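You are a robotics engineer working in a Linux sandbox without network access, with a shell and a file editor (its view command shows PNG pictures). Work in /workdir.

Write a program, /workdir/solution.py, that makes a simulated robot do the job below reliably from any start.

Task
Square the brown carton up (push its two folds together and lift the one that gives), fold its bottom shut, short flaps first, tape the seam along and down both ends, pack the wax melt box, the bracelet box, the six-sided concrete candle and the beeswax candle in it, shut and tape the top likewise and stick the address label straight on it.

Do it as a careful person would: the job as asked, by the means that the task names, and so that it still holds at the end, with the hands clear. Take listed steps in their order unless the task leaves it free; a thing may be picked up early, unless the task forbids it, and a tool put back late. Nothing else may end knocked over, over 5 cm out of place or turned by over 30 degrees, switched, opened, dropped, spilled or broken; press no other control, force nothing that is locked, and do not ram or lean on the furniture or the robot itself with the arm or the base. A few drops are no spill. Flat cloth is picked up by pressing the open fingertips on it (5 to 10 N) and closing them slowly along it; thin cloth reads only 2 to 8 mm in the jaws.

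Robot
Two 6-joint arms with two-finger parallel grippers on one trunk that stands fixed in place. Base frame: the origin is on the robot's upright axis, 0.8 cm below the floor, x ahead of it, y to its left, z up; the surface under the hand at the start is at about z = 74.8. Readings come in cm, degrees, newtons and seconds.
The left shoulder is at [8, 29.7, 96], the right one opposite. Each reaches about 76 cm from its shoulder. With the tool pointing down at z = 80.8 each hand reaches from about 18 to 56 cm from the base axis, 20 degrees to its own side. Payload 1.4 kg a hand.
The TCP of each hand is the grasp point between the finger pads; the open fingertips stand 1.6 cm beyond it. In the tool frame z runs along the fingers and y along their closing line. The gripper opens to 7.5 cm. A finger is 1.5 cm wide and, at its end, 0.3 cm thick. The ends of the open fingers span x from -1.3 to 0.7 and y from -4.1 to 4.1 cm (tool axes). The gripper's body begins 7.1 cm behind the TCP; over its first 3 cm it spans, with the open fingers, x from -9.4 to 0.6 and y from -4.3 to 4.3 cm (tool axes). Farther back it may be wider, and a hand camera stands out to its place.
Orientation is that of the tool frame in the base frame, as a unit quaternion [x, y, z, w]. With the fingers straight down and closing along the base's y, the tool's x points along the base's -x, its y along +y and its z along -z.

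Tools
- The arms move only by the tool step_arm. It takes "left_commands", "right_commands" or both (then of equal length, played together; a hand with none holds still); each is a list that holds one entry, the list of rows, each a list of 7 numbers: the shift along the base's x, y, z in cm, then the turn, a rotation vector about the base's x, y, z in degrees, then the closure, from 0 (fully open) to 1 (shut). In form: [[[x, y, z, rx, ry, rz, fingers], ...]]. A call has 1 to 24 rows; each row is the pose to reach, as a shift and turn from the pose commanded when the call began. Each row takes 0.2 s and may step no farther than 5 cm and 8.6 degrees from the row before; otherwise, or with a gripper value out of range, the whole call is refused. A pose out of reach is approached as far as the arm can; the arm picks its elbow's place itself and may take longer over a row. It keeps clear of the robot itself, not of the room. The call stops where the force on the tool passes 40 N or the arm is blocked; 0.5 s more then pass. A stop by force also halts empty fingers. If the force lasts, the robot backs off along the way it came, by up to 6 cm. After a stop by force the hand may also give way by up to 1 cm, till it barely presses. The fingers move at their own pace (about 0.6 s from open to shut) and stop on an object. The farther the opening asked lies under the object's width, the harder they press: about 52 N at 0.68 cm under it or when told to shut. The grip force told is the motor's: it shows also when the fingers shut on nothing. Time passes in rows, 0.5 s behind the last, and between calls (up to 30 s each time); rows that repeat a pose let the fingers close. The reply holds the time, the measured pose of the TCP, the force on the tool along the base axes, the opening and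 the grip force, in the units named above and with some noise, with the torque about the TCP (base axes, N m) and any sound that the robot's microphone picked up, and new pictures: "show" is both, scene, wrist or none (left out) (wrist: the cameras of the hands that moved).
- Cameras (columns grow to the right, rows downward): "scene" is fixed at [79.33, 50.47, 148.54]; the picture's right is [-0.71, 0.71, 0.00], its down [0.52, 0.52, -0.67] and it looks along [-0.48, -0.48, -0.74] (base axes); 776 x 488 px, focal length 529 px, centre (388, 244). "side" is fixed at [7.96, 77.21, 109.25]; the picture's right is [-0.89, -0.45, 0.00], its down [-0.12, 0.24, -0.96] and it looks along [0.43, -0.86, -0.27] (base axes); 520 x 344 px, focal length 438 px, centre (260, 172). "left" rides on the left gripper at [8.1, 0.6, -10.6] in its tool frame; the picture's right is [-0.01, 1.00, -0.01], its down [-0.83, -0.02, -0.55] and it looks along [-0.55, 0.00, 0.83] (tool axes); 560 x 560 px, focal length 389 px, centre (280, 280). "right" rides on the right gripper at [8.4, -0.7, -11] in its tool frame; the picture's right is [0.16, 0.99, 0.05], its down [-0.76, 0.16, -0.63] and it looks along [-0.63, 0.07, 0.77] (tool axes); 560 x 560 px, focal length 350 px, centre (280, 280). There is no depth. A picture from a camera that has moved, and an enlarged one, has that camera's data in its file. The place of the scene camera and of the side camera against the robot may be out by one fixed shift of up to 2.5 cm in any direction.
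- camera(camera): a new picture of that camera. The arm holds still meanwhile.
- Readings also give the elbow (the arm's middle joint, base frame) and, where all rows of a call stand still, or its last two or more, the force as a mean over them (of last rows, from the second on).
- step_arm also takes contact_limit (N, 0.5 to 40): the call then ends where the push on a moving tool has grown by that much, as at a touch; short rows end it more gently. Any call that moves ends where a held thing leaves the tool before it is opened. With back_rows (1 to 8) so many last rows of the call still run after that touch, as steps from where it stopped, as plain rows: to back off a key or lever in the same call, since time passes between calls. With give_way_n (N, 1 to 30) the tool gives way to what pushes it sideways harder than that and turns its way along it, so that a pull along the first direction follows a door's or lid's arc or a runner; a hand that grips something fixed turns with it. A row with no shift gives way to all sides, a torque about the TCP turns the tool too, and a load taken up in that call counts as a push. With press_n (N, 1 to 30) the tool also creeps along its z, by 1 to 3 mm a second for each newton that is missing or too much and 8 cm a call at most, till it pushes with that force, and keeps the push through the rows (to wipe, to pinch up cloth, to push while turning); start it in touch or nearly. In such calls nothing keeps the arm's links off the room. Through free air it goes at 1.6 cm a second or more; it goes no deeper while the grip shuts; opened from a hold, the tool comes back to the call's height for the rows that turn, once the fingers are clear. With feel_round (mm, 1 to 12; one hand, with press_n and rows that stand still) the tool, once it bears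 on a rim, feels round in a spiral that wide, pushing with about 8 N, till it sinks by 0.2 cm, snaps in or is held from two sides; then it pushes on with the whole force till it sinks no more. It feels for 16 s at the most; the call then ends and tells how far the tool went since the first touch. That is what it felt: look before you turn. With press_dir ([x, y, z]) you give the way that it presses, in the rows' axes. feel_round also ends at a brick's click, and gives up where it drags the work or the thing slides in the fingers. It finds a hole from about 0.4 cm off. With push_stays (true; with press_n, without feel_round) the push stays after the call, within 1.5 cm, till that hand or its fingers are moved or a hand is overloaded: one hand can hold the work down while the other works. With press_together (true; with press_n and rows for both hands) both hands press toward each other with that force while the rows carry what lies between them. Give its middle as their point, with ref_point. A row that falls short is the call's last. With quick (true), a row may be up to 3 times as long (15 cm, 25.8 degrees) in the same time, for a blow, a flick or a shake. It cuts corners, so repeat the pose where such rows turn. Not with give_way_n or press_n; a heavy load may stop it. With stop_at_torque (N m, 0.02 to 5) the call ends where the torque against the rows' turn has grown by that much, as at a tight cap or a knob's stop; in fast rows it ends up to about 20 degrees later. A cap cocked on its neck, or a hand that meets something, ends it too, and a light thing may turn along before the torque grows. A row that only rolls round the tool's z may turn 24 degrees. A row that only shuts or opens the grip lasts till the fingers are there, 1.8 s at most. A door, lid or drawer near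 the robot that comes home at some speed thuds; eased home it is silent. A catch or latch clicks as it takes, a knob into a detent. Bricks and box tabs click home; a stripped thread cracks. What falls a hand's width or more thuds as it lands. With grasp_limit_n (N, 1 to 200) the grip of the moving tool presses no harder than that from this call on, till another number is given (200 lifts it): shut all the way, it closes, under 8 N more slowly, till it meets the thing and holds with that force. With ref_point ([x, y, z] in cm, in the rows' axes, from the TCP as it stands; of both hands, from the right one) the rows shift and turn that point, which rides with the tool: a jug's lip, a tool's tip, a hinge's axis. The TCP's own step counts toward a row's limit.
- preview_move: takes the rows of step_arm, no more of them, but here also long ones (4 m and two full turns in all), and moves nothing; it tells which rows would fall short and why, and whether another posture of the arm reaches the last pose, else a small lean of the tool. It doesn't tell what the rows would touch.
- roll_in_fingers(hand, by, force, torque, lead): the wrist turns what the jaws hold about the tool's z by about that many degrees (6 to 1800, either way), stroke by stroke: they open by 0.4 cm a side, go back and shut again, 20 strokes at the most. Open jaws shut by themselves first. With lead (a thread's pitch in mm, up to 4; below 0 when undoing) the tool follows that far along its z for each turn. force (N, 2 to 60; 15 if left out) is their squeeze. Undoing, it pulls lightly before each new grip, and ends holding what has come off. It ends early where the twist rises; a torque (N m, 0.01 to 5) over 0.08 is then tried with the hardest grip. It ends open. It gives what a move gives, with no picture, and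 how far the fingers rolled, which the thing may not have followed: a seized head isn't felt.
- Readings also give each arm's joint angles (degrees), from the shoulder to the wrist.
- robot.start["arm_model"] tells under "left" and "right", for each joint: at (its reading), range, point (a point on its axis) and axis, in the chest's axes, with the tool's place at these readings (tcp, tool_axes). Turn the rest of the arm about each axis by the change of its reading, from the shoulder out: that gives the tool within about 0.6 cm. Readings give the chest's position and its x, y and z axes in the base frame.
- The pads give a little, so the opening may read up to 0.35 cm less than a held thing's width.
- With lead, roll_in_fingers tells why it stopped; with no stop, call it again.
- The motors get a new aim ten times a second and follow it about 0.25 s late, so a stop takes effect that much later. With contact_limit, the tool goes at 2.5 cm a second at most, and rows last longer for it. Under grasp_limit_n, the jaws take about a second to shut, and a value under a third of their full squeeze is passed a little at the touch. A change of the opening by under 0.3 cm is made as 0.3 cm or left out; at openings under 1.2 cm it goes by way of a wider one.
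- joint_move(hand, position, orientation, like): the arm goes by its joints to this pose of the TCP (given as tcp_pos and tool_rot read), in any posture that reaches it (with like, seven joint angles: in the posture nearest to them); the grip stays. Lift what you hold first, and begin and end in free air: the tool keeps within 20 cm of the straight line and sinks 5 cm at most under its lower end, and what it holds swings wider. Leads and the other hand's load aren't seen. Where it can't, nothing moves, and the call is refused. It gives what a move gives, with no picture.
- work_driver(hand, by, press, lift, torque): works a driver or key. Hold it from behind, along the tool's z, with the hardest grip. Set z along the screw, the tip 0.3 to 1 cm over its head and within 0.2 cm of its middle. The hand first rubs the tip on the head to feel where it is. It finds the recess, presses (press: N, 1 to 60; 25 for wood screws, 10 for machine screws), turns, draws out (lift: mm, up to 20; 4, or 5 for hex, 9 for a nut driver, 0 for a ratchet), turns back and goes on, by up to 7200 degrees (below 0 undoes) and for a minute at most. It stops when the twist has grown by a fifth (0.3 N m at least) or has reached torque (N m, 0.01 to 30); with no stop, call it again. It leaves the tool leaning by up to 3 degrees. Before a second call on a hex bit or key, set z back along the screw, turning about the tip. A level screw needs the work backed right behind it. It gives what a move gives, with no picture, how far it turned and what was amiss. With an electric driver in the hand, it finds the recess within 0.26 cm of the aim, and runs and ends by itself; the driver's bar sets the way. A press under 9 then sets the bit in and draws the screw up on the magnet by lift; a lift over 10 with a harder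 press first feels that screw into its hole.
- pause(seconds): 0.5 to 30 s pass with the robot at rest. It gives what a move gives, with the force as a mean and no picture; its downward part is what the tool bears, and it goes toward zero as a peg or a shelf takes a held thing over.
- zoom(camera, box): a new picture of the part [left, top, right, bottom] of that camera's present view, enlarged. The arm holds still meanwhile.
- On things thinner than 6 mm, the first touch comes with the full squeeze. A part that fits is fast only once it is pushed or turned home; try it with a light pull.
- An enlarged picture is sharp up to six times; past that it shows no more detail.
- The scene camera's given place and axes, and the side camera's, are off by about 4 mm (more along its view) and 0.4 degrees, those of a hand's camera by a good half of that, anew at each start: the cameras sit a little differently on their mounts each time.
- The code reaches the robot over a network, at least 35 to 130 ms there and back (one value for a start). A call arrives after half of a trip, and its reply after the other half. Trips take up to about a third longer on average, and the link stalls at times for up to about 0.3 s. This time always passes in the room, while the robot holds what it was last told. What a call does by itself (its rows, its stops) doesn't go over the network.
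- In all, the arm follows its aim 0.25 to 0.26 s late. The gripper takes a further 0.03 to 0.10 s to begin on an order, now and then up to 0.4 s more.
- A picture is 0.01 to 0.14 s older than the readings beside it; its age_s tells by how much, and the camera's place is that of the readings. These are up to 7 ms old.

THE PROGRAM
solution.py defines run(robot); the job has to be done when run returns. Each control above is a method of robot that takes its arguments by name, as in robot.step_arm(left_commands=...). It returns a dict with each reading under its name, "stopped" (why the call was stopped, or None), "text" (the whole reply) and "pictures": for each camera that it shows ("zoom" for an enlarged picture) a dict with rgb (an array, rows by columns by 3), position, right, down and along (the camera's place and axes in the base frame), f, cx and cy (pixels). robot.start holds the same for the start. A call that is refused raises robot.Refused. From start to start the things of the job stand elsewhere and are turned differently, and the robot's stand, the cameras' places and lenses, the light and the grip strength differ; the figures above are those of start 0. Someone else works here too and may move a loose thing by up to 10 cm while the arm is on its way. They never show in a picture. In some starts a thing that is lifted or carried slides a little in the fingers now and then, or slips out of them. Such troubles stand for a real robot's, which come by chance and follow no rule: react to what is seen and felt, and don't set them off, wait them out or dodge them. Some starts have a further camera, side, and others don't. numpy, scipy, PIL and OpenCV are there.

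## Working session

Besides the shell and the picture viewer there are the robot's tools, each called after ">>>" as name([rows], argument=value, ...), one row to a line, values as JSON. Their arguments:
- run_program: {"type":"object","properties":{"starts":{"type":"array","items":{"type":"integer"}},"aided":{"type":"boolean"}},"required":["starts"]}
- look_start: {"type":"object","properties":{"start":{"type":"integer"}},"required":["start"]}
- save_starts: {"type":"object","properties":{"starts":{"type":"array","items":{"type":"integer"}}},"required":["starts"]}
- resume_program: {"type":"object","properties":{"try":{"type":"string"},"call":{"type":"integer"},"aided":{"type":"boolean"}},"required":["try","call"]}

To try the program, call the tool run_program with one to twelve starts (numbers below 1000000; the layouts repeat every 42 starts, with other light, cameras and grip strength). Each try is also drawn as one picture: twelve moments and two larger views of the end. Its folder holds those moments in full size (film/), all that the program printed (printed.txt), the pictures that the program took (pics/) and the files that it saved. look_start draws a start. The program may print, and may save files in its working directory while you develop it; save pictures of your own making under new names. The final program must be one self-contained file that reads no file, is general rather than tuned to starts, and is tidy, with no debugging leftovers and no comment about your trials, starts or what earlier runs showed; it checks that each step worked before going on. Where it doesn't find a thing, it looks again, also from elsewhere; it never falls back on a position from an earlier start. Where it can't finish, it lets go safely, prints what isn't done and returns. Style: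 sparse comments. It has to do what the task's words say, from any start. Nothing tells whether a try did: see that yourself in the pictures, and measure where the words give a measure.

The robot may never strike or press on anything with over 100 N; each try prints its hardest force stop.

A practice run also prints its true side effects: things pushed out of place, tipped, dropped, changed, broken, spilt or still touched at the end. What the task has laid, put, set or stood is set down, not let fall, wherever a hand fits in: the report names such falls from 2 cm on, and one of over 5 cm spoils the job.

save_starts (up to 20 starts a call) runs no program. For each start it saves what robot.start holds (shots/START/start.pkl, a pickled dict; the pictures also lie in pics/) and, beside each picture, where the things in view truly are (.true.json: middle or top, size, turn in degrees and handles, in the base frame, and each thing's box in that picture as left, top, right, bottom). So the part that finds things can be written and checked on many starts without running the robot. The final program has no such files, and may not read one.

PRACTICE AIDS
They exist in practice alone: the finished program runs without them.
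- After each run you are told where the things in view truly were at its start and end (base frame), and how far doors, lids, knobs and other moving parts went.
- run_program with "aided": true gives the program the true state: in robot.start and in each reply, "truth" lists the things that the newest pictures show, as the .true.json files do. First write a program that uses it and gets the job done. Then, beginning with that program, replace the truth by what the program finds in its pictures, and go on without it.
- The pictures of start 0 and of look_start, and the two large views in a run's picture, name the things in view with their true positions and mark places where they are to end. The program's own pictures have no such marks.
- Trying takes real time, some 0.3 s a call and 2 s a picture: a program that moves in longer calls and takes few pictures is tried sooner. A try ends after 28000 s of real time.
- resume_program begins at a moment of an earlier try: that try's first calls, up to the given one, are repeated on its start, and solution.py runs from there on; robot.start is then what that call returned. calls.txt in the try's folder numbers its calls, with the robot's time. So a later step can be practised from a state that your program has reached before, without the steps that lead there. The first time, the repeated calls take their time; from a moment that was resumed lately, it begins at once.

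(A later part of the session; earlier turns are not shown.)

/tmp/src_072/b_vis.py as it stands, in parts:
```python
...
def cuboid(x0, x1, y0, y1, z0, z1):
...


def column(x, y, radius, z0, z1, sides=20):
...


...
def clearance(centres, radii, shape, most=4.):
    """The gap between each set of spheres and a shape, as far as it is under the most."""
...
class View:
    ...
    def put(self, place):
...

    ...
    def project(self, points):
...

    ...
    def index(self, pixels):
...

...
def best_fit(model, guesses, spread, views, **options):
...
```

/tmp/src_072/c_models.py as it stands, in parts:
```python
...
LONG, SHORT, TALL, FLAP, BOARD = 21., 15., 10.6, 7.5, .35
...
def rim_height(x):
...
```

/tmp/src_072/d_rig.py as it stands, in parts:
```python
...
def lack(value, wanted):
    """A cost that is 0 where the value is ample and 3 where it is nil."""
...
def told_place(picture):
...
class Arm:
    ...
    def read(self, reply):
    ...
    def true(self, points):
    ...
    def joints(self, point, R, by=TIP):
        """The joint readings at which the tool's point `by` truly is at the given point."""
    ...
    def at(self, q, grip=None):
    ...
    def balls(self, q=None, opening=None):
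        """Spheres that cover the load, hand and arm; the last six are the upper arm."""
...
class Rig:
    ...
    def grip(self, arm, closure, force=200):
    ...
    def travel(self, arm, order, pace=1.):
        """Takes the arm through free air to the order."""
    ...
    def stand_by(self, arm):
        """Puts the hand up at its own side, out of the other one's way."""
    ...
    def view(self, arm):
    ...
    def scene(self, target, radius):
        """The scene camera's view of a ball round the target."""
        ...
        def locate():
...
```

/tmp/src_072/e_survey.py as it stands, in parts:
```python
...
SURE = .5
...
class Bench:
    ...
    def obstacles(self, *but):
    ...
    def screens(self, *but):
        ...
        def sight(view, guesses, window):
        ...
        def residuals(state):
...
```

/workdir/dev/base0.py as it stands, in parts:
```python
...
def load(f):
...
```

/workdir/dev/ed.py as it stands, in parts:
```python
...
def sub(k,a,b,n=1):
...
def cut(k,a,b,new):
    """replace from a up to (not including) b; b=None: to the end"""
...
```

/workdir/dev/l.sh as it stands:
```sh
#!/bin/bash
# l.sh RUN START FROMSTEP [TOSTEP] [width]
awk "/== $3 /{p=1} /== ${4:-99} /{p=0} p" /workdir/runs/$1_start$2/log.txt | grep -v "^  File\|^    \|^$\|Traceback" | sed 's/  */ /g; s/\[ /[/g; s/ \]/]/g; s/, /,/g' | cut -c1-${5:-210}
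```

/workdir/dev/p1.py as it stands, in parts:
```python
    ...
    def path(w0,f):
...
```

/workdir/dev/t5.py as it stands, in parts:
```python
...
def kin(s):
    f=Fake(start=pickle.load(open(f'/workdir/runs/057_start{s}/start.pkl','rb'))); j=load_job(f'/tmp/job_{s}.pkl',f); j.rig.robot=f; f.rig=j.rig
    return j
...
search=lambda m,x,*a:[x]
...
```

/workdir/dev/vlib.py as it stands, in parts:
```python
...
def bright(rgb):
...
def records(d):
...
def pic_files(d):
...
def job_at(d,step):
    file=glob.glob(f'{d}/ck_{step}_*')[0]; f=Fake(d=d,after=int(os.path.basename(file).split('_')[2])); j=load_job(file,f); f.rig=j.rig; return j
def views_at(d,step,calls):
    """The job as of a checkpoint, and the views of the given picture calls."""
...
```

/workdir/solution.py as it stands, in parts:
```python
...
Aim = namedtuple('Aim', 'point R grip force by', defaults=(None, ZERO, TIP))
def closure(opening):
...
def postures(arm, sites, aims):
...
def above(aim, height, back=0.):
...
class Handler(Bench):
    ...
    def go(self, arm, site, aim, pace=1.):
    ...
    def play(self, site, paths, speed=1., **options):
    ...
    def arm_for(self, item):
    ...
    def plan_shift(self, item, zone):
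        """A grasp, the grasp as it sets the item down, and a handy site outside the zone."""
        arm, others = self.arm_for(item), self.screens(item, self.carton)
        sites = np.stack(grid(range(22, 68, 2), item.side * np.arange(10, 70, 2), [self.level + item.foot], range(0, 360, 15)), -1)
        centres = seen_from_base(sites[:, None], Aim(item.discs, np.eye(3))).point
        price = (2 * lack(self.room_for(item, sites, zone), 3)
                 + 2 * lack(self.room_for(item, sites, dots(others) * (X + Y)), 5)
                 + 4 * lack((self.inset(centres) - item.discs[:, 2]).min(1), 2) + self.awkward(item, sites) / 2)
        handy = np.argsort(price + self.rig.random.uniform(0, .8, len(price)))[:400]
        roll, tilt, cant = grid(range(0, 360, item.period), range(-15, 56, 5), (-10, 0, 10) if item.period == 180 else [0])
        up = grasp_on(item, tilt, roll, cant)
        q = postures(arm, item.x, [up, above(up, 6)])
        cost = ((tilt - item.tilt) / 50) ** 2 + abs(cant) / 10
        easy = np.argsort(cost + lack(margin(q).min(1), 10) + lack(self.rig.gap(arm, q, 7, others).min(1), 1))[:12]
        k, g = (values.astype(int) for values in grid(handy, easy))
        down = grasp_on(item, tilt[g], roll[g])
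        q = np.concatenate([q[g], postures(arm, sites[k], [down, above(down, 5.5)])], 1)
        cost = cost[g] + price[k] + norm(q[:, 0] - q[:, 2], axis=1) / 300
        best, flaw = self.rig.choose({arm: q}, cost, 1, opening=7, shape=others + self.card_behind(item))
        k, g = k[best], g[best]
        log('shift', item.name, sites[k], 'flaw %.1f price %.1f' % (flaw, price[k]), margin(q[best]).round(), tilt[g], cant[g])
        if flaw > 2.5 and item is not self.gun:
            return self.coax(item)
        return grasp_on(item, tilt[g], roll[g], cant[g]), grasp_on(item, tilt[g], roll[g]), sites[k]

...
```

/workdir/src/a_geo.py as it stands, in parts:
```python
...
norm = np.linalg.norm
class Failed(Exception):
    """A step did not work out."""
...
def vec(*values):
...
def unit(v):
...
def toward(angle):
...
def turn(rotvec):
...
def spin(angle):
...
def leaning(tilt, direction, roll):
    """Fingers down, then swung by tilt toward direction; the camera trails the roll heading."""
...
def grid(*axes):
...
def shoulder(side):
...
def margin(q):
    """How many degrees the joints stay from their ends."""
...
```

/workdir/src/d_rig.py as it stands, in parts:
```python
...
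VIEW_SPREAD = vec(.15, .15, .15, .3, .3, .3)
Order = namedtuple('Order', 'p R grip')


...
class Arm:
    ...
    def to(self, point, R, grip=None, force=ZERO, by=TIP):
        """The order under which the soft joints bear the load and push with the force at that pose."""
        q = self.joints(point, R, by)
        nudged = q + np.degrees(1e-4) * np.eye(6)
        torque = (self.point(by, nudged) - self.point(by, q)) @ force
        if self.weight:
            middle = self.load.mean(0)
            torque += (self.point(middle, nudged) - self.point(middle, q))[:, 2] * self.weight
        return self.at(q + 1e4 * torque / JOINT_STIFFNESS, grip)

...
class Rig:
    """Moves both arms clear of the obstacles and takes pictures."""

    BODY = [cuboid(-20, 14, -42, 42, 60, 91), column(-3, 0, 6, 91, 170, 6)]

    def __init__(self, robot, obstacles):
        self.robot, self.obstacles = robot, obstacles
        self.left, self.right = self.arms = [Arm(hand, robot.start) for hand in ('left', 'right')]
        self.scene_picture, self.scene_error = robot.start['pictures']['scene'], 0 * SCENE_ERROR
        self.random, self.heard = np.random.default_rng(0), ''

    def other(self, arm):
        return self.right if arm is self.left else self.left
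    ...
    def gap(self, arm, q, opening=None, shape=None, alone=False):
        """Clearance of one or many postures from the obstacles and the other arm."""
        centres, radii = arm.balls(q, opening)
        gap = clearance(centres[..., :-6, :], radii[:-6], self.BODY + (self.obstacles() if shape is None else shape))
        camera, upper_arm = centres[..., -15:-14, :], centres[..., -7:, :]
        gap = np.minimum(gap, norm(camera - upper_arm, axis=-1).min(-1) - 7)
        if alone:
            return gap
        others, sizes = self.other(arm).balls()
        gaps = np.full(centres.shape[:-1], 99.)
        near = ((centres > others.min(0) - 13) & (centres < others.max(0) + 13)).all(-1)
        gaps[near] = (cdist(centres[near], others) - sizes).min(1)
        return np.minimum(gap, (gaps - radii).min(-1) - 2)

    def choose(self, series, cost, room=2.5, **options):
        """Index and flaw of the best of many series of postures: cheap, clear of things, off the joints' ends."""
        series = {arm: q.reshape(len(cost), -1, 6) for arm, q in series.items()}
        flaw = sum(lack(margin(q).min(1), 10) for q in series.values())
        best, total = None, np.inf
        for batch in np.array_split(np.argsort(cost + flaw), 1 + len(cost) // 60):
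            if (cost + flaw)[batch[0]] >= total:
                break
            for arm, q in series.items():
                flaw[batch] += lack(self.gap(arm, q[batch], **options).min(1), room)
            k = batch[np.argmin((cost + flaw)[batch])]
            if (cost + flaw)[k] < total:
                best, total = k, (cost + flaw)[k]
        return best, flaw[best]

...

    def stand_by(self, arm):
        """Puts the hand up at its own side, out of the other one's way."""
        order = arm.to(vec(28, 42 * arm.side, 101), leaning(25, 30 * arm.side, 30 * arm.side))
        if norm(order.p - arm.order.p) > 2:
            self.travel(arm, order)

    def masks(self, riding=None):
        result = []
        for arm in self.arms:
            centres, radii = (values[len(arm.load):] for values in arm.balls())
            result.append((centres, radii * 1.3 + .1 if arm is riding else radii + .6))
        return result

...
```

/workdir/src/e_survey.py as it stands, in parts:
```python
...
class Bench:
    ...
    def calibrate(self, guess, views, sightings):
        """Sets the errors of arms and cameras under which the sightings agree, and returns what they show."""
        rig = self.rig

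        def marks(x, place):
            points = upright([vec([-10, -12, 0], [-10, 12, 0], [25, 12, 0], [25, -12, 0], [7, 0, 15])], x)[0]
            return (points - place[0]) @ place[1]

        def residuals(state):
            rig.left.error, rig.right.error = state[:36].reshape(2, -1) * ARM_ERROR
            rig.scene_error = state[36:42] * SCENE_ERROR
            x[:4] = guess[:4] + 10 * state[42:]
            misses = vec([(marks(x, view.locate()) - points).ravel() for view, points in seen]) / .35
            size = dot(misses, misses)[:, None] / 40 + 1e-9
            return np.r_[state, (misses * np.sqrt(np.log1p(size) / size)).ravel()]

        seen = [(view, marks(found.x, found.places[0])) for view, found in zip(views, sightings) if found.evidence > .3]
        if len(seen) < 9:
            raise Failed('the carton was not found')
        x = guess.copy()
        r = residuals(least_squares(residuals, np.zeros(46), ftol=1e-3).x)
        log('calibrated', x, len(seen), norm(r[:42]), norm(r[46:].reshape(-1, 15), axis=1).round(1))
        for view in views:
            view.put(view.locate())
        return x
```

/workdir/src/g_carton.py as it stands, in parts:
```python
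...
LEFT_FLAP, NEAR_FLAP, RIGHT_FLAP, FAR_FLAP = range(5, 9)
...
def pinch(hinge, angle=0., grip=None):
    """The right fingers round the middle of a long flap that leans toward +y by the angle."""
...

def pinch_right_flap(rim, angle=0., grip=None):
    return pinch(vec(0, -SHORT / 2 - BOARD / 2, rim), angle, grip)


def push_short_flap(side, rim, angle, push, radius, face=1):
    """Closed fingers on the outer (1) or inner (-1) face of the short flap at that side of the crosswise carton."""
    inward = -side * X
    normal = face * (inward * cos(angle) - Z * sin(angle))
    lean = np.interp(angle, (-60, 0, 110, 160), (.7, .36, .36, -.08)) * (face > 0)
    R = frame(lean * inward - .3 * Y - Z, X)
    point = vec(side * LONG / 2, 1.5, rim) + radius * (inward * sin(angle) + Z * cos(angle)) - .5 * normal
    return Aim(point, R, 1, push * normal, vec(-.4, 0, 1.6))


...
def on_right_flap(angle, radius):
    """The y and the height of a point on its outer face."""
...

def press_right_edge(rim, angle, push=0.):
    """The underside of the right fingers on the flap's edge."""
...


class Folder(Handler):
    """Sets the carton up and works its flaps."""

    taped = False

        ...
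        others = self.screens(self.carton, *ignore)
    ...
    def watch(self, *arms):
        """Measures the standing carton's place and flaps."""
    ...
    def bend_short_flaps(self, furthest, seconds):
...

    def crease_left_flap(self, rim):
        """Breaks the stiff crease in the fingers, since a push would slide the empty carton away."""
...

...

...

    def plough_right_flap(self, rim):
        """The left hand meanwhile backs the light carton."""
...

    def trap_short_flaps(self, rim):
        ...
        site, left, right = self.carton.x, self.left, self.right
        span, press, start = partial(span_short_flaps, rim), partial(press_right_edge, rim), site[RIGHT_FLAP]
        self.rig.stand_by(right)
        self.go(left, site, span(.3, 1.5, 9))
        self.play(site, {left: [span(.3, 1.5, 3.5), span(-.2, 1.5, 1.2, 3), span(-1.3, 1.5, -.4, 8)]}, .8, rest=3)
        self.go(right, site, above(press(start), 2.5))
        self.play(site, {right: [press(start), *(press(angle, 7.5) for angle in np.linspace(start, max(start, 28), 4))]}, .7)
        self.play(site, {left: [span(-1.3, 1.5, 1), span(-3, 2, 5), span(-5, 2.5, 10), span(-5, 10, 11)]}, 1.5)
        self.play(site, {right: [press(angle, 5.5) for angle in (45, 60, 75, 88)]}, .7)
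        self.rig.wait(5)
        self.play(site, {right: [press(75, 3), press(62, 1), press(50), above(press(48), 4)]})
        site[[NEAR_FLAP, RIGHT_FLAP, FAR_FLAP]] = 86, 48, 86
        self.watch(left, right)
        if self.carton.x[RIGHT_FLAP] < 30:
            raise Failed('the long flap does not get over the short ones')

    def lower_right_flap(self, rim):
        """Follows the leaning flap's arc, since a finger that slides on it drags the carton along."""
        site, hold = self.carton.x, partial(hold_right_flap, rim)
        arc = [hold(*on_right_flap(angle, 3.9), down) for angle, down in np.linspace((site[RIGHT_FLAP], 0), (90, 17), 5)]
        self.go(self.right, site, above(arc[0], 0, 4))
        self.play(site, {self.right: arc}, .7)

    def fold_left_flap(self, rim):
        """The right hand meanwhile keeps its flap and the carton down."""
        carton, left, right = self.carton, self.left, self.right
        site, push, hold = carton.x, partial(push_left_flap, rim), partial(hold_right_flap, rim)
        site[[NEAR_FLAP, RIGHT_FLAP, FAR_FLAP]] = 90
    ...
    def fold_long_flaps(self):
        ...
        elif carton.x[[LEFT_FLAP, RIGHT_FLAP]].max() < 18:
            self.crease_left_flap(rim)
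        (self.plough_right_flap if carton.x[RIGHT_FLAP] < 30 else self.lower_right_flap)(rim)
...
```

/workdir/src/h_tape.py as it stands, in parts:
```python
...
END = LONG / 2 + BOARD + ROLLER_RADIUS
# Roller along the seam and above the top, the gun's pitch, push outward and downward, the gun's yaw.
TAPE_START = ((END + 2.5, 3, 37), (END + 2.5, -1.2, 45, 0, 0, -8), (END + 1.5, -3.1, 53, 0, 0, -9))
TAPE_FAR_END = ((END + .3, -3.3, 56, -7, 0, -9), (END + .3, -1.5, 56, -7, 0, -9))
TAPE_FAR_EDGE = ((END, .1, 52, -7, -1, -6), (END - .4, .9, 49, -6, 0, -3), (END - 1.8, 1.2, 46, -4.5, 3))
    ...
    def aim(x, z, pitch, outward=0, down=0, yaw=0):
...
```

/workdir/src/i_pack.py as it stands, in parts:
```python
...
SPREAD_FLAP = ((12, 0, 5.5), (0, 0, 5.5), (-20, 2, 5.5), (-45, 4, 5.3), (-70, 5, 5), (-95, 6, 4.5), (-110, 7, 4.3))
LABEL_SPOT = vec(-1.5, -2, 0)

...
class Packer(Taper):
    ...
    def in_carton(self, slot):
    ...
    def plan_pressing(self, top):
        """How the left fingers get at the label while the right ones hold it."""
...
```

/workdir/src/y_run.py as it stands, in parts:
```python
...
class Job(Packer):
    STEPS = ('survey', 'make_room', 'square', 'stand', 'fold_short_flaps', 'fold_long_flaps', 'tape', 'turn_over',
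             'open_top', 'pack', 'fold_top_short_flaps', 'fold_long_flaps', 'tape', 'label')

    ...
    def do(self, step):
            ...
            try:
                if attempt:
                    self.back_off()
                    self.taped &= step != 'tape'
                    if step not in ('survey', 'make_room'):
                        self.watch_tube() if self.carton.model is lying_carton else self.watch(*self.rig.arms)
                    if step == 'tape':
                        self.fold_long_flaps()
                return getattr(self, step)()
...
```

```bash
cd /workdir; cat dev/ed.py; grep -h " rev " runs/0[5-7]*/log.txt | sed 's/.*\[//; s/\]//' | awk '{m=1; for(i=1;i<NF;i++) if($i<m) m=$i; printf "%s/%s ", m, $NF}'; echo; grep -h " table " runs/0[5-7]*/log.txt | awk '{printf "%.2f ", $4}'; echo; grep -h " watch " runs/07[0-3]*/log.txt | awk '{print $4}' | sort | uniq -c | tr '\n' ' ' | sed 's/  */ /g'; echo; grep -h "stuck\|strip" runs/07[0-3]*/log.txt | cut -c1-120
```

```text
import glob
def _f(k): return glob.glob(f'/workdir/src/{k}_*.py')[0] if len(k)==1 else k
def sub(k,a,b,n=1):
    f=_f(k); s=open(f).read(); assert a in s,(f,a); open(f,'w').write(s.replace(a,b,n))
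def cut(k,a,b,new):
    """replace from a up to (not including) b; b=None: to the end"""
    f=_f(k); s=open(f).read(); i=s.index(a); j=s.index(b,i+1) if b else len(s); open(f,'w').write(s[:i]+new+s[j:])
0.52/0.5 0.39/0.65 0.47/0.61 0.46/0.64 0.43/0.64 0.53/0.51 0.42/0.65 0.49/0.61 0.46/0.64 0.44/0.64 0.4/0.65 0.49/0.61 0.45/0.64 0.43/0.64 0.42/0.64 0.48/0.6 0.45/0.64 0.44/0.64 0.42/0.65 0.48/0.6 0.45/0.65 0.44/0.64 0.42/0.65 0.47/0.61 0.45/0.65 0.44/0.64 0.48/0.62 0.52/0.53 0.49/0.61 0.43/0.65 0.48/0.62 0.46/0.59 0.45/0.59 0.41/0.55 0.45/0.64 0.43/0.66 0.21/0.64 0.4/0.59 0.49/0.6 0.4/0.64 0.29/0.54 0.45/0.65 0.45/0.37 
0.75 0.79 0.70 0.78 0.82 0.76 0.80 0.70 0.77 0.82 0.79 0.70 0.77 0.82 0.79 0.70 0.78 0.82 0.80 0.70 0.78 0.82 0.78 0.71 0.77 0.83 0.76 0.75 0.70 0.82 0.76 0.80 0.73 0.54 0.81 0.70 0.76 0.73 0.82 0.79 0.63 0.77 0.45 
 1 0.12 1 0.14 1 0.15 1 0.26 1 0.29 3 0.32 2 0.33 4 0.34 1 0.35 1 0.37 3 0.38 1 0.43 5 0.44 1 0.45 4 0.46 1 0.47 2 0.48 5 0.49 3 0.5 5 0.51 2 0.52 5 0.53 9 0.54 16 0.55 4 0.56 8 0.57 11 0.58 13 0.59 12 0.6 13 0.61 14 0.62 9 0.63 10 0.64 5 0.65 2 0.66 3 0.67 
227 485s strip 0.7743230625583567 [ 0.02 -0.03  0.  ] 0.008447112439597504
241 488s strip 0.7637299263596843 [-0.08  0.07  0.  ] -0.20884109769460224
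484 983s strip 0.770063025210084 [-0.08  0.11  0.  ] 0.039912798724927256
513 1053s stuck 0.8151537158073107 [-2.31 -2.   11.3 ] 2.779281349127949
277 545s strip 0.7317506374747209 [-0.01 -0.01  0.  ] -0.49675698992986383
515 1013s strip 0.7098215862921744 [ 0.03 -0.12  0.  ] -0.21931672290558168
543 1081s stuck 0.8053405572755418 [-2.32 -1.78 11.3 ] -0.26066291705001277
279 534s strip 0.7472068072512024 [ 0.07 -0.19  0.  ] 0.0516910745319521
531 1025s strip 0.7587092235997538 [ 0.03 -0.1   0.  ] -0.17028133287915637
560 1092s stuck 0.7978328173374611 [-2.34 -1.71 11.3 ] 0.6543503444640564
255 497s strip 0.740832137733142 [ 0.13 -0.17  0.  ] 0.19302132153260487
253 499s strip 0.7472531354884296 [0.03 0.01 0.  ] -0.0703028461320443
238 492s strip 0.774258421317245 [ 0.03 -0.04  0.  ] 0.018187545545565342
```

```bash
cd /workdir; python3 - <<'E'
import cv2,numpy as np,glob
ims=[cv2.resize(cv2.imread(glob.glob(f'shots/{n}/pics/*scene.png')[0]),(517,325)) for n in (1,4,5,8,10,19)]
cv2.imwrite('/tmp/o.png',np.vstack([np.hstack(ims[:3]),np.hstack(ims[3:])]))
E
```

```text
(no output)
```

View /tmp/o.png

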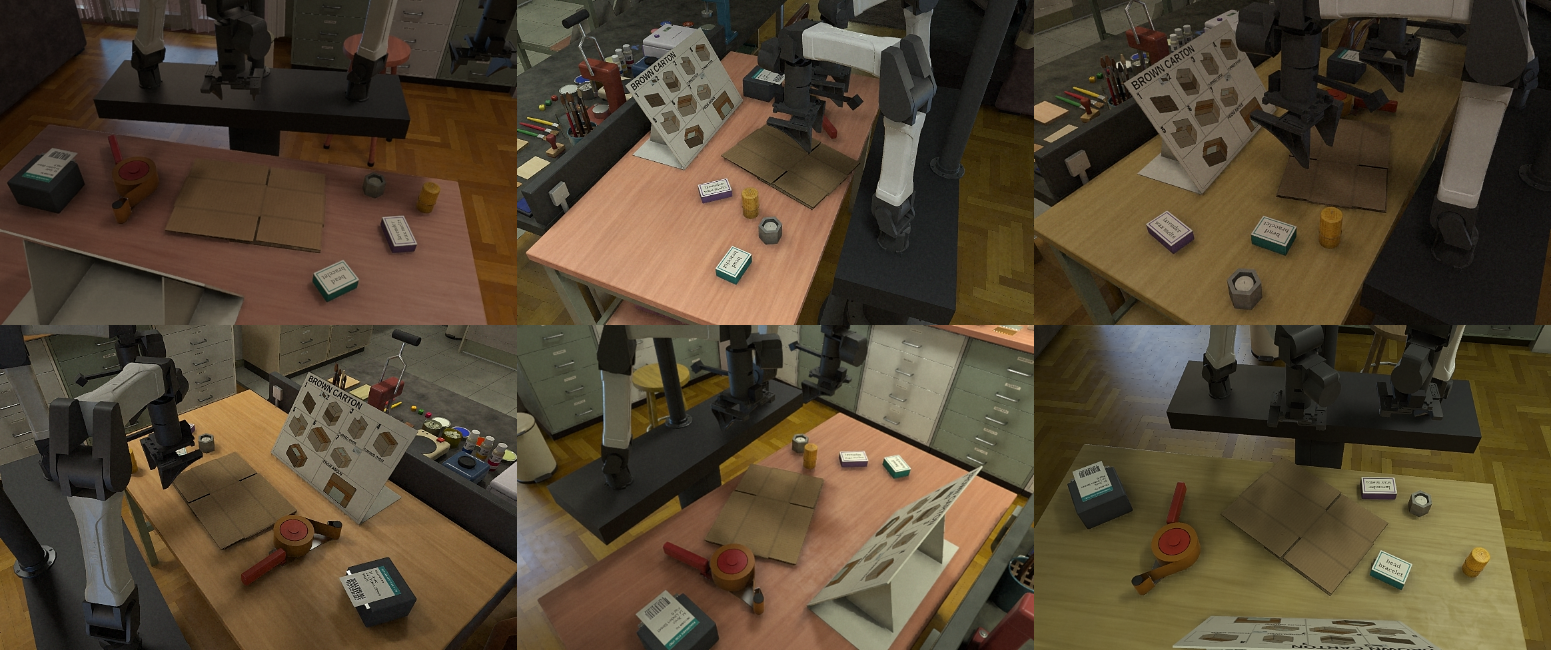

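```bash
cd /workdir; ls /tmp/*.png | head -40; python3 - <<'E'
import json,glob
for t in json.load(open(glob.glob('/workdir/shots/8/pics/*scene.true.json')[0])): print(str(t)[:260]) if ('label' in t['name'] or 'card' in t['name']) else None
E
```

```text
/tmp/a.png
/tmp/im_12_13.png
/tmp/im_12_19.png
/tmp/im_15_13.png
/tmp/im_15_19.png
/tmp/im_16_13.png
/tmp/im_16_19.png
/tmp/im_19_13.png
/tmp/im_19_19.png
/tmp/im_2_13.png
/tmp/im_2_19.png
/tmp/im_3_13.png
/tmp/im_3_19.png
/tmp/im_4_13.png
/tmp/im_4_19.png
/tmp/im_6_13.png
/tmp/im_6_19.png
/tmp/im_7_13.png
/tmp/im_7_19.png
/tmp/im_9_13.png
/tmp/im_9_19.png
/tmp/o.pngTraceback (most recent call last):
  File "<stdin>", line 2, in <module>
TypeError: string indices must be integers, not 'str'
```

```bash
cd /workdir; cat > /tmp/c.py <<'E'
exec(open('/workdir/dev/vlib.py').read())
d='runs/073_start8'; R=records(d); F=pic_files(d)
n=[x[0] for x in R if x[1]=='zoom']
im=cv2.imread(F[n[0]])[40:310,500:776]
d='runs/073_start10'; F=pic_files(d); R=records(d)
a=cv2.imread(F[[x[0] for x in R if x[1]=='camera'][-1]])
cv2.imwrite('/tmp/o.png',np.hstack([cv2.resize(im,(572,560),interpolation=cv2.INTER_CUBIC),a]))
for t in R[-3][3].get('truth',[]):
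    if 'label' in t['name']: print(t)
E
python3 /tmp/c.py
```

```text
{'name': 'address label', 'centre': [46.2, -2.6, 84.2], 'size': [7.6, 11.4, 0.0], 'yaw': -57.0, 'tilt': 0, 'foot_top_z': [84.1, 84.3]}
```

View /tmp/o.png

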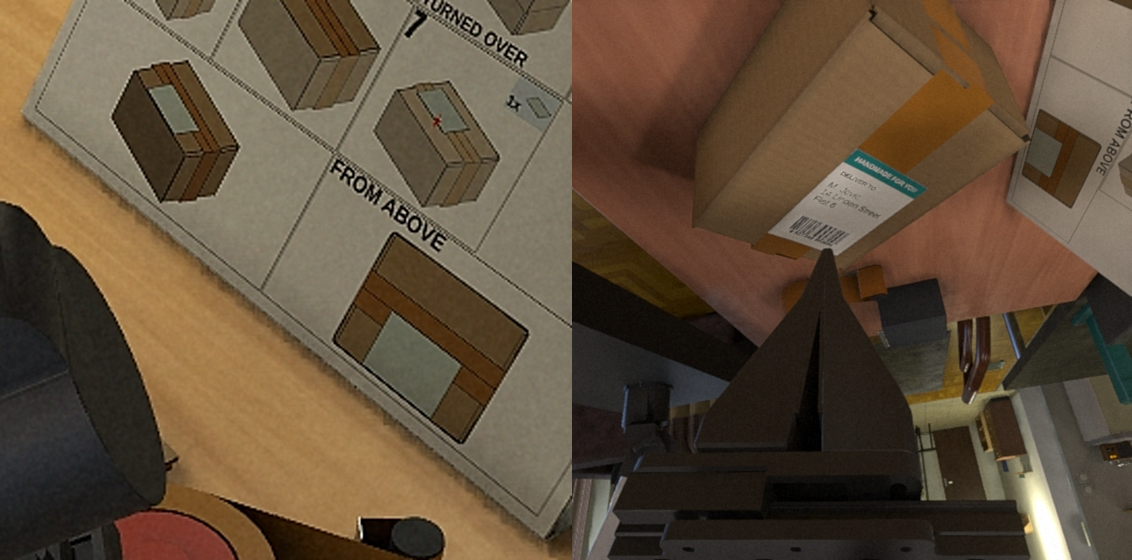

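```bash
cd /workdir; cat > dev/tabs.py <<'E'
"""tabs.py RUN_start... : rectified far end, near end and top after each taping (grid = 1 cm ticks)"""
exec(open('/workdir/dev/vlib.py').read())
def log(*a): pass
rows=[]; k=12
for name in sys.argv[1:]:
    d='/workdir/runs/'+name; R=records(d); row=[]
    for step in (7,14):
        f=glob.glob(f'{d}/ck_{step}_*')
        if not f: row+=[np.zeros((18*k,18*k,3),np.uint8)]*2+[np.zeros((18*k,24*k,3),np.uint8)]; continue
        n=int(os.path.basename(f[0]).split('_')[2]); n0=n if step==7 else int(os.path.basename(glob.glob(f'{d}/ck_13_*')[0]).split('_')[2])
        calls=[x[0] for x in R if x[1] in('camera','zoom') and n0-7<x[0]<=n]
        j,V=views_at(d,step,calls); x=j.carton.x; top=rim_height(x)+BOARD; S=spin(x[3]); e=LONG/2+BOARD
        for o,u,v,N,w in (((e,-9,top+2),Y,-Z,X,18),((-e,9,top+2),-Y,-Z,-X,18),((-12,9,top),X,-Y,Z,24)):
            a,b=np.meshgrid(np.arange(w*k)/k,np.arange(18*k)/k); P=x[:3]+(vec(o)+a[...,None]*u+b[...,None]*v)@S.T
            def score(W): 
                c=P[2*k:9*k:6,6*k:12*k:6].reshape(-1,3); return (unit(W.eye-c.mean(0))@S@N)*(W.free[W.index(W.project(c))].mean()+.05)
            W=max(V[-2:] if N is Z else V,key=score); uv=W.project(P).astype(np.float32); im=cv2.remap(bright(W.rgb),uv[...,0],uv[...,1],cv2.INTER_CUBIC)
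            if N is not Z:
                for t in range(0,12): cv2.line(im,(0,(2+t)*k),(14 if t%5==0 else 7,(2+t)*k),(0,255,0))
            cv2.putText(im,name[-9:].replace('start','#')+(' far' if N[0]>0 else ' near' if N[0]<0 else ''),(20,14),0,.45,(0,255,255),1); row.append(im)
    rows.append(np.hstack(row))
cv2.imwrite('/tmp/o.png',np.vstack(rows))
E
python3 dev/tabs.py 073_start1 073_start10 073_start11 073_start0
```

```text
(no output)
```

View /tmp/o.png

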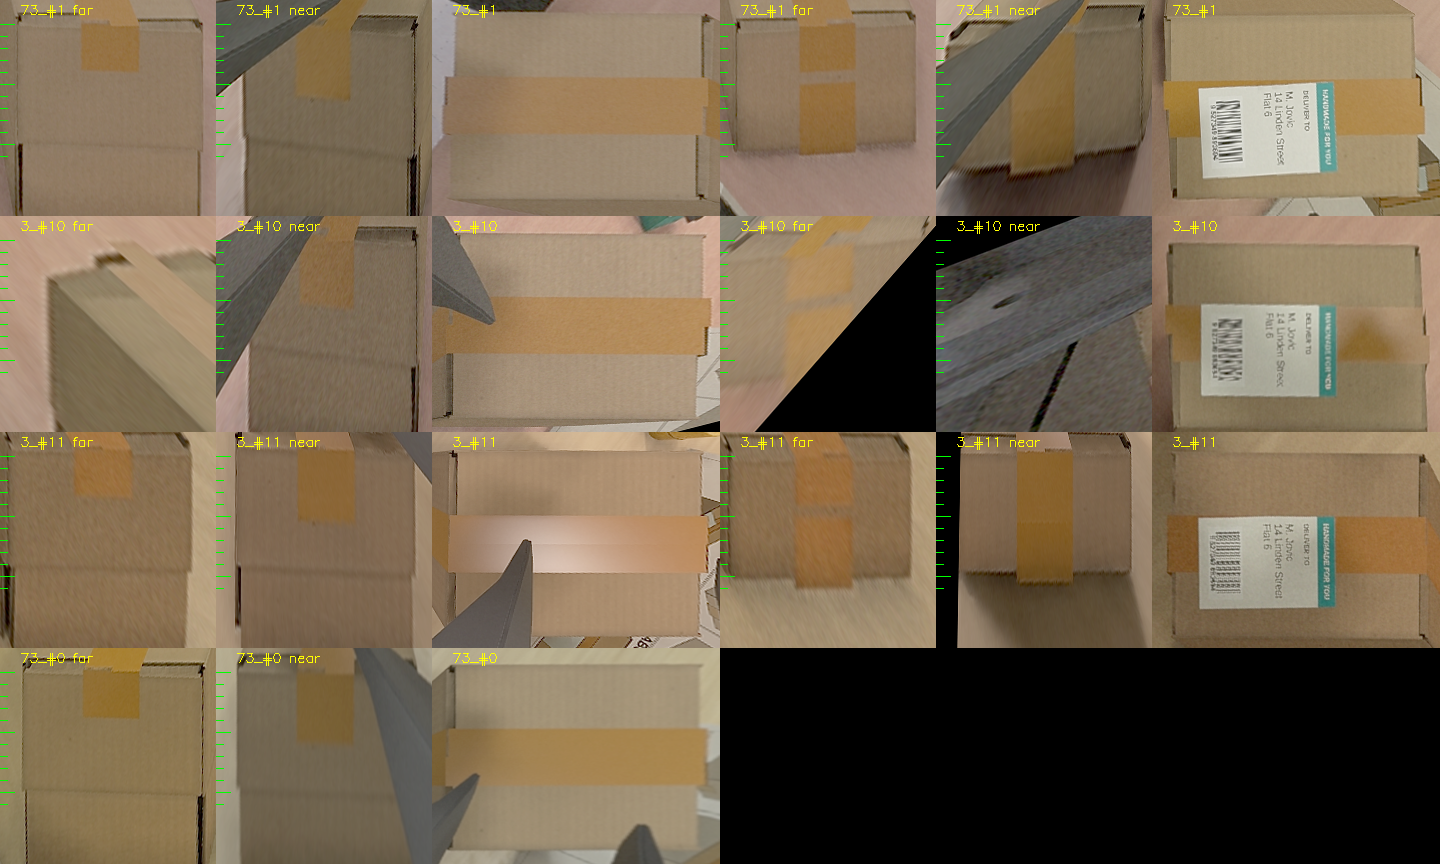

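```bash
cd /workdir; dev/t.sh 073 11 6 7 2>/dev/null | head -16; cat dev/t.sh
```

```text
237 460s inhand tape gun 0.54 [-0.2 0. 0.3 0.2 -1.4 -0.6] ERR[-0.9 -0.3 0.6] -29
238   [14.7 -0.7 3.4] 37 true [14.8 -0.4 3.1] 36 -2 88 f [2 2 -2] [0. 0.4 0.] m21 C[45.2,5.7,87.8] y-147 T-,-,8,1 
239   [14.5 0.5 -1.] 45 true [14.4 0.9 -1.8] 45 -8 90 f [1 0 -1] [0. 0.1 0.] m30 C[45.2,5.7,87.8] y-147 T-,-,8,1 
240   [14.1 0.1 -2.] 51 true [13.9 0.5 -2.6] 51 -9 90 f [1 1 -3] [0. 0. 0.] m19 C[45.2,5.7,87.8] y-147 T-,-,8,1 
242   [12.2 0.5 -2.6] 56 true [12. 0.5 -2.9] 55 -9 90 f [-5 1 -3] [-0.1 -0.2 0.] m13 C[45.2,5.8,87.7] y-147 T-,-,8,0 
243   [12.4 -0.1 -0.8] 55 true [12.1 -0.4 -1.5] 54 -9 90 f [-6 1 -2] [0.1 -0.2 0.] m2 C[45.2,5.8,87.8] y-147 T-,-,8,0 rip
244   [12.1 -0.6 -0.1] 52 true [11.9 -0.6 -0.9] 51 -8 89 f [-6 1 1] [0.1 0.2 0.] m8 C[45.2,5.8,87.8] y-147 T-,-,8,0 
245   [11. 0.5 1.] 50 true [10.8 0.7 0.5] 50 -2 91 f [-4 1 -2] [0.1 -0.1 0.] m14 C[45.2,5.8,87.7] y-147 T-,-,8,0 rip
246   [9.6 0.5 1.1] 47 true [9.9 0.9 1.] 46 2 91 f [-4 -1 -3] [0.1 -0.4 0.] m20 C[45.2,5.8,87.7] y-147 T-,-,8,0 
247   [7.9 0.6 0.8] 46 true [8.3 0.9 1.1] 44 3 92 f [-3 -2 -6] [0.1 -0.8 -0.1] m24 gap2.1 C[45.2,5.8,87.7] y-147 T-,-,8,0 rip
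248   [8.1 0.1 0.8] 46 true [8.2 0.6 0.9] 45 3 92 f [0 -1 -6] [0.1 -0.9 -0.] m26 gap2.3 C[45.2,5.8,87.7] y-147 T-,-,8,0 
251   [4.8 0.2 0.7] 45 true [5.2 0.7 0.9] 43 3 92 f [-4 -2 -6] [0.1 -1. -0.1] m25 C[45.3,5.6,87.8] y-147 T1,-,7,- rip
252   [0.9 0.4 0.7] 45 true [1.5 0.9 0.9] 43 4 93 f [-3 -2 -6] [0.1 -1.2 -0.2] m24 gap1.5 C[45.3,5.6,87.8] y-147 T1,-,7,- rip,rip
253   [-2.9 0.1 0.7] 42 true [-2.3 0.5 1.] 39 3 93 f [-3 -1 -7] [0.1 -1.2 -0.2] m22 gap1.7 C[45.3,5.6,87.8] y-147 T1,-,7,- rip
254   [-6.1 -0.2 0.6] 37 true [-5.5 0.4 0.9] 34 3 92 f [-4 -2 -6] [0.1 -1.1 -0.2] m19 C[45.3,5.6,87.8] y-147 T1,-,7,- rip
255   [-9.2 -0.6 0.5] 32 true [-8.6 0.1 0.8] 29 2 91 f [-4 -1 -6] [0.1 -0.7 -0.3] m17 C[45.3,5.6,87.8] y-147 T1,-,7,- rip
#!/bin/bash
/workdir/dev/l.sh $1 $2 $3 $4 300 | awk '/ roll:| tape:/{h=""; if($NF~/rip|snap/)h=$NF; for(i=1;i<=NF;i++){if($i~/^C\[/)c=$i" "$(i+1); if($i~/^T/)t=$i; if($i~/^m-?[0-9]/)m=$i; if($i~/^gap/)m=m" "$i}} / roller /{$2="";$3="";print $0,m,c,t,h} /STOP|Failed|watch|inhand/'
```

```bash
cd /workdir; cat > /tmp/e.py <<'E'
exec(open('/workdir/dev/ed.py').read())
# rig
sub('d',"""Order = namedtuple('Order', 'p R grip')
""","""LEANS = np.stack(grid(*[range(-18, 19, 3)] * 3), -1)
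Order = namedtuple('Order', 'p R grip')
""")
sub('d',"""        q = self.joints(point, R, by)
        nudged""","""        q = self.joints(point, R, by)
        if margin(q) < -2:
            options = self.joints(point, turn(LEANS) @ R, by)
            q = options[np.argmin(norm(LEANS, axis=1) - 5 * np.minimum(margin(options), -2))]
        nudged""")
sub('d',"""    BODY = [cuboid(-20, 14, -42, 42, 60, 91), column(-3, 0, 6, 91, 170, 6)]
""","""    BODY = [cuboid(-20, 16.3, -42, 42, 60, 89.3), column(-3, 0, 6, 89, 170, 6)]
    WALLS = [cuboid(-60, 90, 78, 99, 60, 170), cuboid(-60, 90, -99, -78, 60, 170)]
""")
sub('d',"""        gap = clearance(centres[..., :-6, :], radii[:-6], self.BODY + (self.obstacles() if shape is None else shape))
""","""        shape = self.BODY + self.WALLS + (self.obstacles() if shape is None else shape)
        gap = clearance(centres[..., :-6, :], radii[:-6], shape)
""")
sub('d',"""        self.random, self.heard = np.random.default_rng(0), ''
""","""        self.random, self.variety, self.heard = np.random.default_rng(0), 0., ''
""")
sub('d',"""        flaw = sum(lack(margin(q).min(1), 10) for q in series.values())
""","""        flaw = sum(lack(margin(q).min(1), 10) for q in series.values())
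        cost = cost + self.variety * self.random.random(len(cost))
""")
cut('d',"    def stand_by","    def masks",'''    def stand_by(self, arm):
        """Puts the hand up at its own side, out of the other one's way and of the scene camera's sight."""
        swing, eye = arm.side * np.arange(30, 91, 10), told_place(self.scene_picture)[0]
        q = arm.joints(shoulder(arm.side) + 25 * toward(swing) + 5 * Z, leaning(25, swing, swing))
        centres, radii = arm.balls(q, 7.5)
        sights = unit(np.stack(grid(range(32, 62, 6), range(-18, 22, 6), (76, 88)), -1) - eye)
        hiding = (norm(np.cross(sights[:, None, None], centres - eye), axis=-1) < radii + 1).any(-1).mean(0)
        order = arm.at(q[np.argmin(hiding + abs(swing) / 500)])
        if norm(order.p - arm.order.p) > 2:
            self.travel(arm, order)

''')
# survey
sub('e',"if found.evidence > .3]","if found.evidence > .38]")
cut('e',"        r = residuals(least_squares","        for view in views:\n            view.put(view.locate())\n        return x",'''        r = residuals(least_squares(residuals, np.zeros(46), ftol=1e-3).x)
        log('calibrated', x, len(seen), norm(r[:42]), norm(r[46:].reshape(-1, 15), axis=1).round(1))
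        if norm(r[:42]) > 8:
            raise Failed('the views of the carton do not agree')
''')
sub('f',"arm, others = self.arm_for(item), self.screens(item, self.carton)\n","""arm = self.arm_for(item)
        others = self.screens(item, self.carton) if self.carton.model is lying_carton else self.screens(item)
""")
# carton
cut('g',"def pinch_right_flap","def push_short_flap",'''def pinch_right_flap(rim, angle=0.):
    return pinch(vec(0, -SHORT / 2 - BOARD / 2, rim), angle)


def pinch_left_flap(rim, angle=0.):
    return pinch(vec(0, SHORT / 2 + BOARD / 2, rim), -angle)


''')
cut('g',"def press_right_edge","class Folder",'''def press_right_edge(rim, azimuth, angle, push=0.):
    """The underside of the right fingers on the flap's edge."""
    R = leaning(np.interp(angle, (40, 85), (68, 38)), azimuth, azimuth + 205)
    return Aim(vec(4.2, *on_right_flap(angle, FLAP)) + rim * Z, R, 1,
               push * vec(0, np.interp(angle, (20, 45), (.35, .1)), -.9), vec(-3.2, 0, -.9))


''')
cut('g',"    def crease_left_flap","    def plough_right_flap",'''    def crease_long_flap(self, flap, furthest):
        """Breaks the stiff crease in the fingers, since a push would slide the light carton away."""
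        site, arm = self.carton.x, self.right
        pinched = partial(pinch_left_flap if flap == LEFT_FLAP else pinch_right_flap, rim_height(site))
        self.rig.stand_by(self.left)
        self.go(arm, site, above(pinched(site[flap]), 3, 4)._replace(grip=closure(5)))
        self.play(site, {arm: [pinched(site[flap])]}, 2)
        self.rig.grip(arm, 1, 40)
        bending = [pinched(angle)._replace(force=-7 * Z) for angle in np.linspace(site[flap], furthest, 4)]
        site[flap] = furthest - 21 * np.sign(furthest)
        self.play(site, {arm: [*bending, pinched(site[flap])]}, swing=3)
        self.rig.grip(arm, closure(4))
        self.play(site, {arm: [above(pinched(site[flap]), 2, 5)]}, 2)

    def clear_long_flaps(self):
        """A long flap that leans in at all would jam the short ones."""
        for flap in (LEFT_FLAP, RIGHT_FLAP):
            for furthest in (-28, -36):
                if self.carton.x[flap] > 1.5 - 3 * self.rig.variety:
                    self.crease_long_flap(flap, furthest)
                    self.watch(*self.rig.arms)

''')
sub('g',"self.crease_left_flap(rim)","self.crease_long_flap(LEFT_FLAP, 48)")
sub('g',"""        self.watch(*self.rig.arms)
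        if not any(self.bend_short_flaps(*bend)""","""        self.watch(*self.rig.arms)
        self.clear_long_flaps()
        if not any(self.bend_short_flaps(*bend)""")
sub('i',"""        self.watch(*self.rig.arms)
        if not any(self.bend_short_flaps(angle""","""        self.watch(*self.rig.arms)
        self.clear_long_flaps()
        if not any(self.bend_short_flaps(angle""")
cut('g',"        span, press, start = partial","        self.play(site, {right: [press(angle, 5.5)",'''        span, start = partial(span_short_flaps, rim), site[RIGHT_FLAP]
        press = max((partial(press_right_edge, rim, azimuth) for azimuth in range(46, 77, 2)),
                    key=lambda aim: min(margin(postures(right, site, [aim(start), aim(40), aim(88)])).min(), 14))
        self.rig.stand_by(right)
        self.go(left, site, span(.3, 1.8, 9))
        self.play(site, {left: [span(.3, 1.8, 3.5), span(-.2, 1.8, 1.2, 3), span(-1.3, 1.8, -.4, 8)]}, .8, rest=3)
        self.go(right, site, above(press(start), 2.5))
        self.play(site, {right: [press(start), *(press(angle, 7.5) for angle in np.linspace(start, max(start, 27), 4))]}, .7)
        self.play(site, {left: [span(-1.8, 2.4, 1), span(-4, 2.8, 5), span(-5.5, 3.5, 10), span(-5, 10, 11)]}, 1.5)
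''')
sub('g',"""        site[flap] = furthest - 21 * np.sign(furthest)
""","""        site[flap] = furthest - 21 * np.sign(furthest)
""")
# tape
sub('h',"(END + 1.5, -3.1, 53, 0, 0, -9))","(END + 1.5, -4.6, 55, 0, 0, -10))")
sub('h',"((END + .3, -3.3, 56, -7, 0, -9), (END + .3, -1.5, 56, -7, 0, -9))","((END + .3, -4.8, 58, -7, 0, -11), (END + .3, -3.2, 57, -7, 0, -10), (END + .3, -1.5, 55, -7, 0, -9))")
sub('i',"LABEL_SPOT = vec(-1.5, -2, 0)","LABEL_SPOT = vec(-1, -3.1, 0)")
cut('i',"        rig.stand_by(right)\n        views = self.watch(left)",None,'''        rig.stand_by(right)
        self.find_label()

    def find_label(self):
        """Where the label lies on the carton."""
        views = self.watch(*self.rig.arms)
        spot = self.in_carton(np.r_[LABEL_SPOT + (rim_height(self.carton.x) + BOARD) * Z, 0])
        found = best_fit(label_shape, search(label_shape, spot, 5, range(-24, 25, 8), views), (1, 1, 0, 5), views)
        log('stuck', found.evidence, (found.x[:3] - self.carton.x[:3]) @ spin(spot[3]), found.x[3] - spot[3])
        if found.evidence < SURE:
            raise Failed('the label is not on the carton')
        return found.x

    def smooth_label(self):
        site, arm = self.find_label(), self.left
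        self.rig.stand_by(self.right)
        R = self.plan_pressing(site[2] - self.level)(0, 0).R
        spots = [vec(x, y, 0) for y in (1.8, -1.8) for x in np.sign(y) * vec(4.3, 0, -4.3)]
        self.go(arm, site, Aim(spots[0] + 4 * Z, R, 1))
        self.play(site, {arm: [Aim(spot + up * Z, R, 1, -down * Z) for spot in spots
                               for up, down in ((1.5, 0), (0, 0), (0, 10), (0, 10), (0, 10), (1.5, 0))]})
        self.rig.stand_by(arm)
        if abs(site[3] - self.carton.x[3]) > 6:
            print('The label is not quite straight.')
''')
sub('y',"'tape', 'label')","'tape', 'label', 'smooth_label')")
sub('y',"""            try:
                if attempt:""","""            self.rig.variety = attempt / 2
            try:
                if attempt:""")
E
python3 /tmp/e.py; cat dev/b.sh; cat dev/t5.py
```

```text
#!/bin/bash
# b.sh LAST : dev build; b.sh final : clean build
cd /workdir; cat src/[a-z]_*.py > solution.py
if [ "$1" = final ]; then sed -i '/^ *log(.*)$/d' solution.py; else cat dev/h.py $2 >> solution.py; echo "LAST = ${1:-99}" >> solution.py; fi
python3 -m py_compile solution.py; python3 -m pyflakes solution.py 2>/dev/null | grep -v "imported but\|redefinition"; wc -l solution.py
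__name__='x'
exec(open('/workdir/dev/lay.py').read())
def kin(s):
    f=Fake(start=pickle.load(open(f'/workdir/runs/057_start{s}/start.pkl','rb'))); j=load_job(f'/tmp/job_{s}.pkl',f); j.rig.robot=f; f.rig=j.rig
    return j
Bench.recognise=lambda *a,**k:True
Rig.view=lambda *a:None
_take=Handler.take
Handler.take=lambda s,arm,th,w,*a:_take(s,arm,th,(-1,9),*a)
_coax=Handler.coax
def coax(s,g): _coax(s,g); g.x[:3]-=4*unit((g.x[:3]-shoulder(1))*[1,1,0])
Handler.coax=coax
def wt(s): s.carton.x[4]=90
Folder.watch_tube=wt
Folder.watch=lambda s,*arms:[s.rig.look(a,s.carton.x[:3]+rim_height(s.carton.x)*Z,32,50) for a in arms]
search=lambda m,x,*a:[x]
Handler.in_hand=lambda s,i,g:g
roller_state=lambda *a:()
miss=lambda *a:''
fit=lambda m,x,*a,**k:Fit(.6,x,None)
_sb=Rig.stand_by
_log=log
def log(*a):
    if a[0] not in('roller','refine','packed','tops','shrink','shift'): print(*a)
def mv(s,paths,*a,**k):
    fr=[f for f in traceback.extract_stack() if f.name not in ('mv','travel','grip','go','play')]
    m={arm.hand[0]:round(min(margin(inverse(arm.side,*o[:2])) for o in paths[arm])) for arm in paths}
    _move(s,paths,*a,**k)
    (c1,r1),(c2,r2)=(arm.balls() for arm in s.arms); gap=(cdist(c1,c2)-r2-r1[:,None]).min()
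    if min(m.values())<-1 or gap<1: print('  !',fr[-1].name,fr[-1].lineno,m,'gap %.1f'%gap)
Rig.move=mv
ims=[]
for s in sys.argv[1:]:
    j=kin(s); print('##',s,j.carton.x); t=time.time(); t0=DEV['t']
    S=[(j.screens(),(190,190,190)),(j.fixed,(0,0,0))]
    try:
        j.make_room()
        def sb(r,arm):
            j.carton.x[:4]=j.goal; _sb(r,arm)
        Rig.stand_by=sb
        j.drag(); Rig.stand_by=_sb; S+=[(j.screens(),(200,0,0))]; j.break_open(0); j.carton.x[4]=40; j.square()
        for st in j.STEPS[3:]: getattr(j,st)()
        S+=[(j.carton.shape,(0,0,255))]
    except Failed as e: print('FAILED',e,[f.name for f in traceback.extract_tb(e.__traceback__)])
    Rig.stand_by=_sb
    print(round(time.time()-t),round(DEV['t']-t0)); ims.append(top(S,s))
montage(ims,'/workdir/view/a.png',3,1)
```

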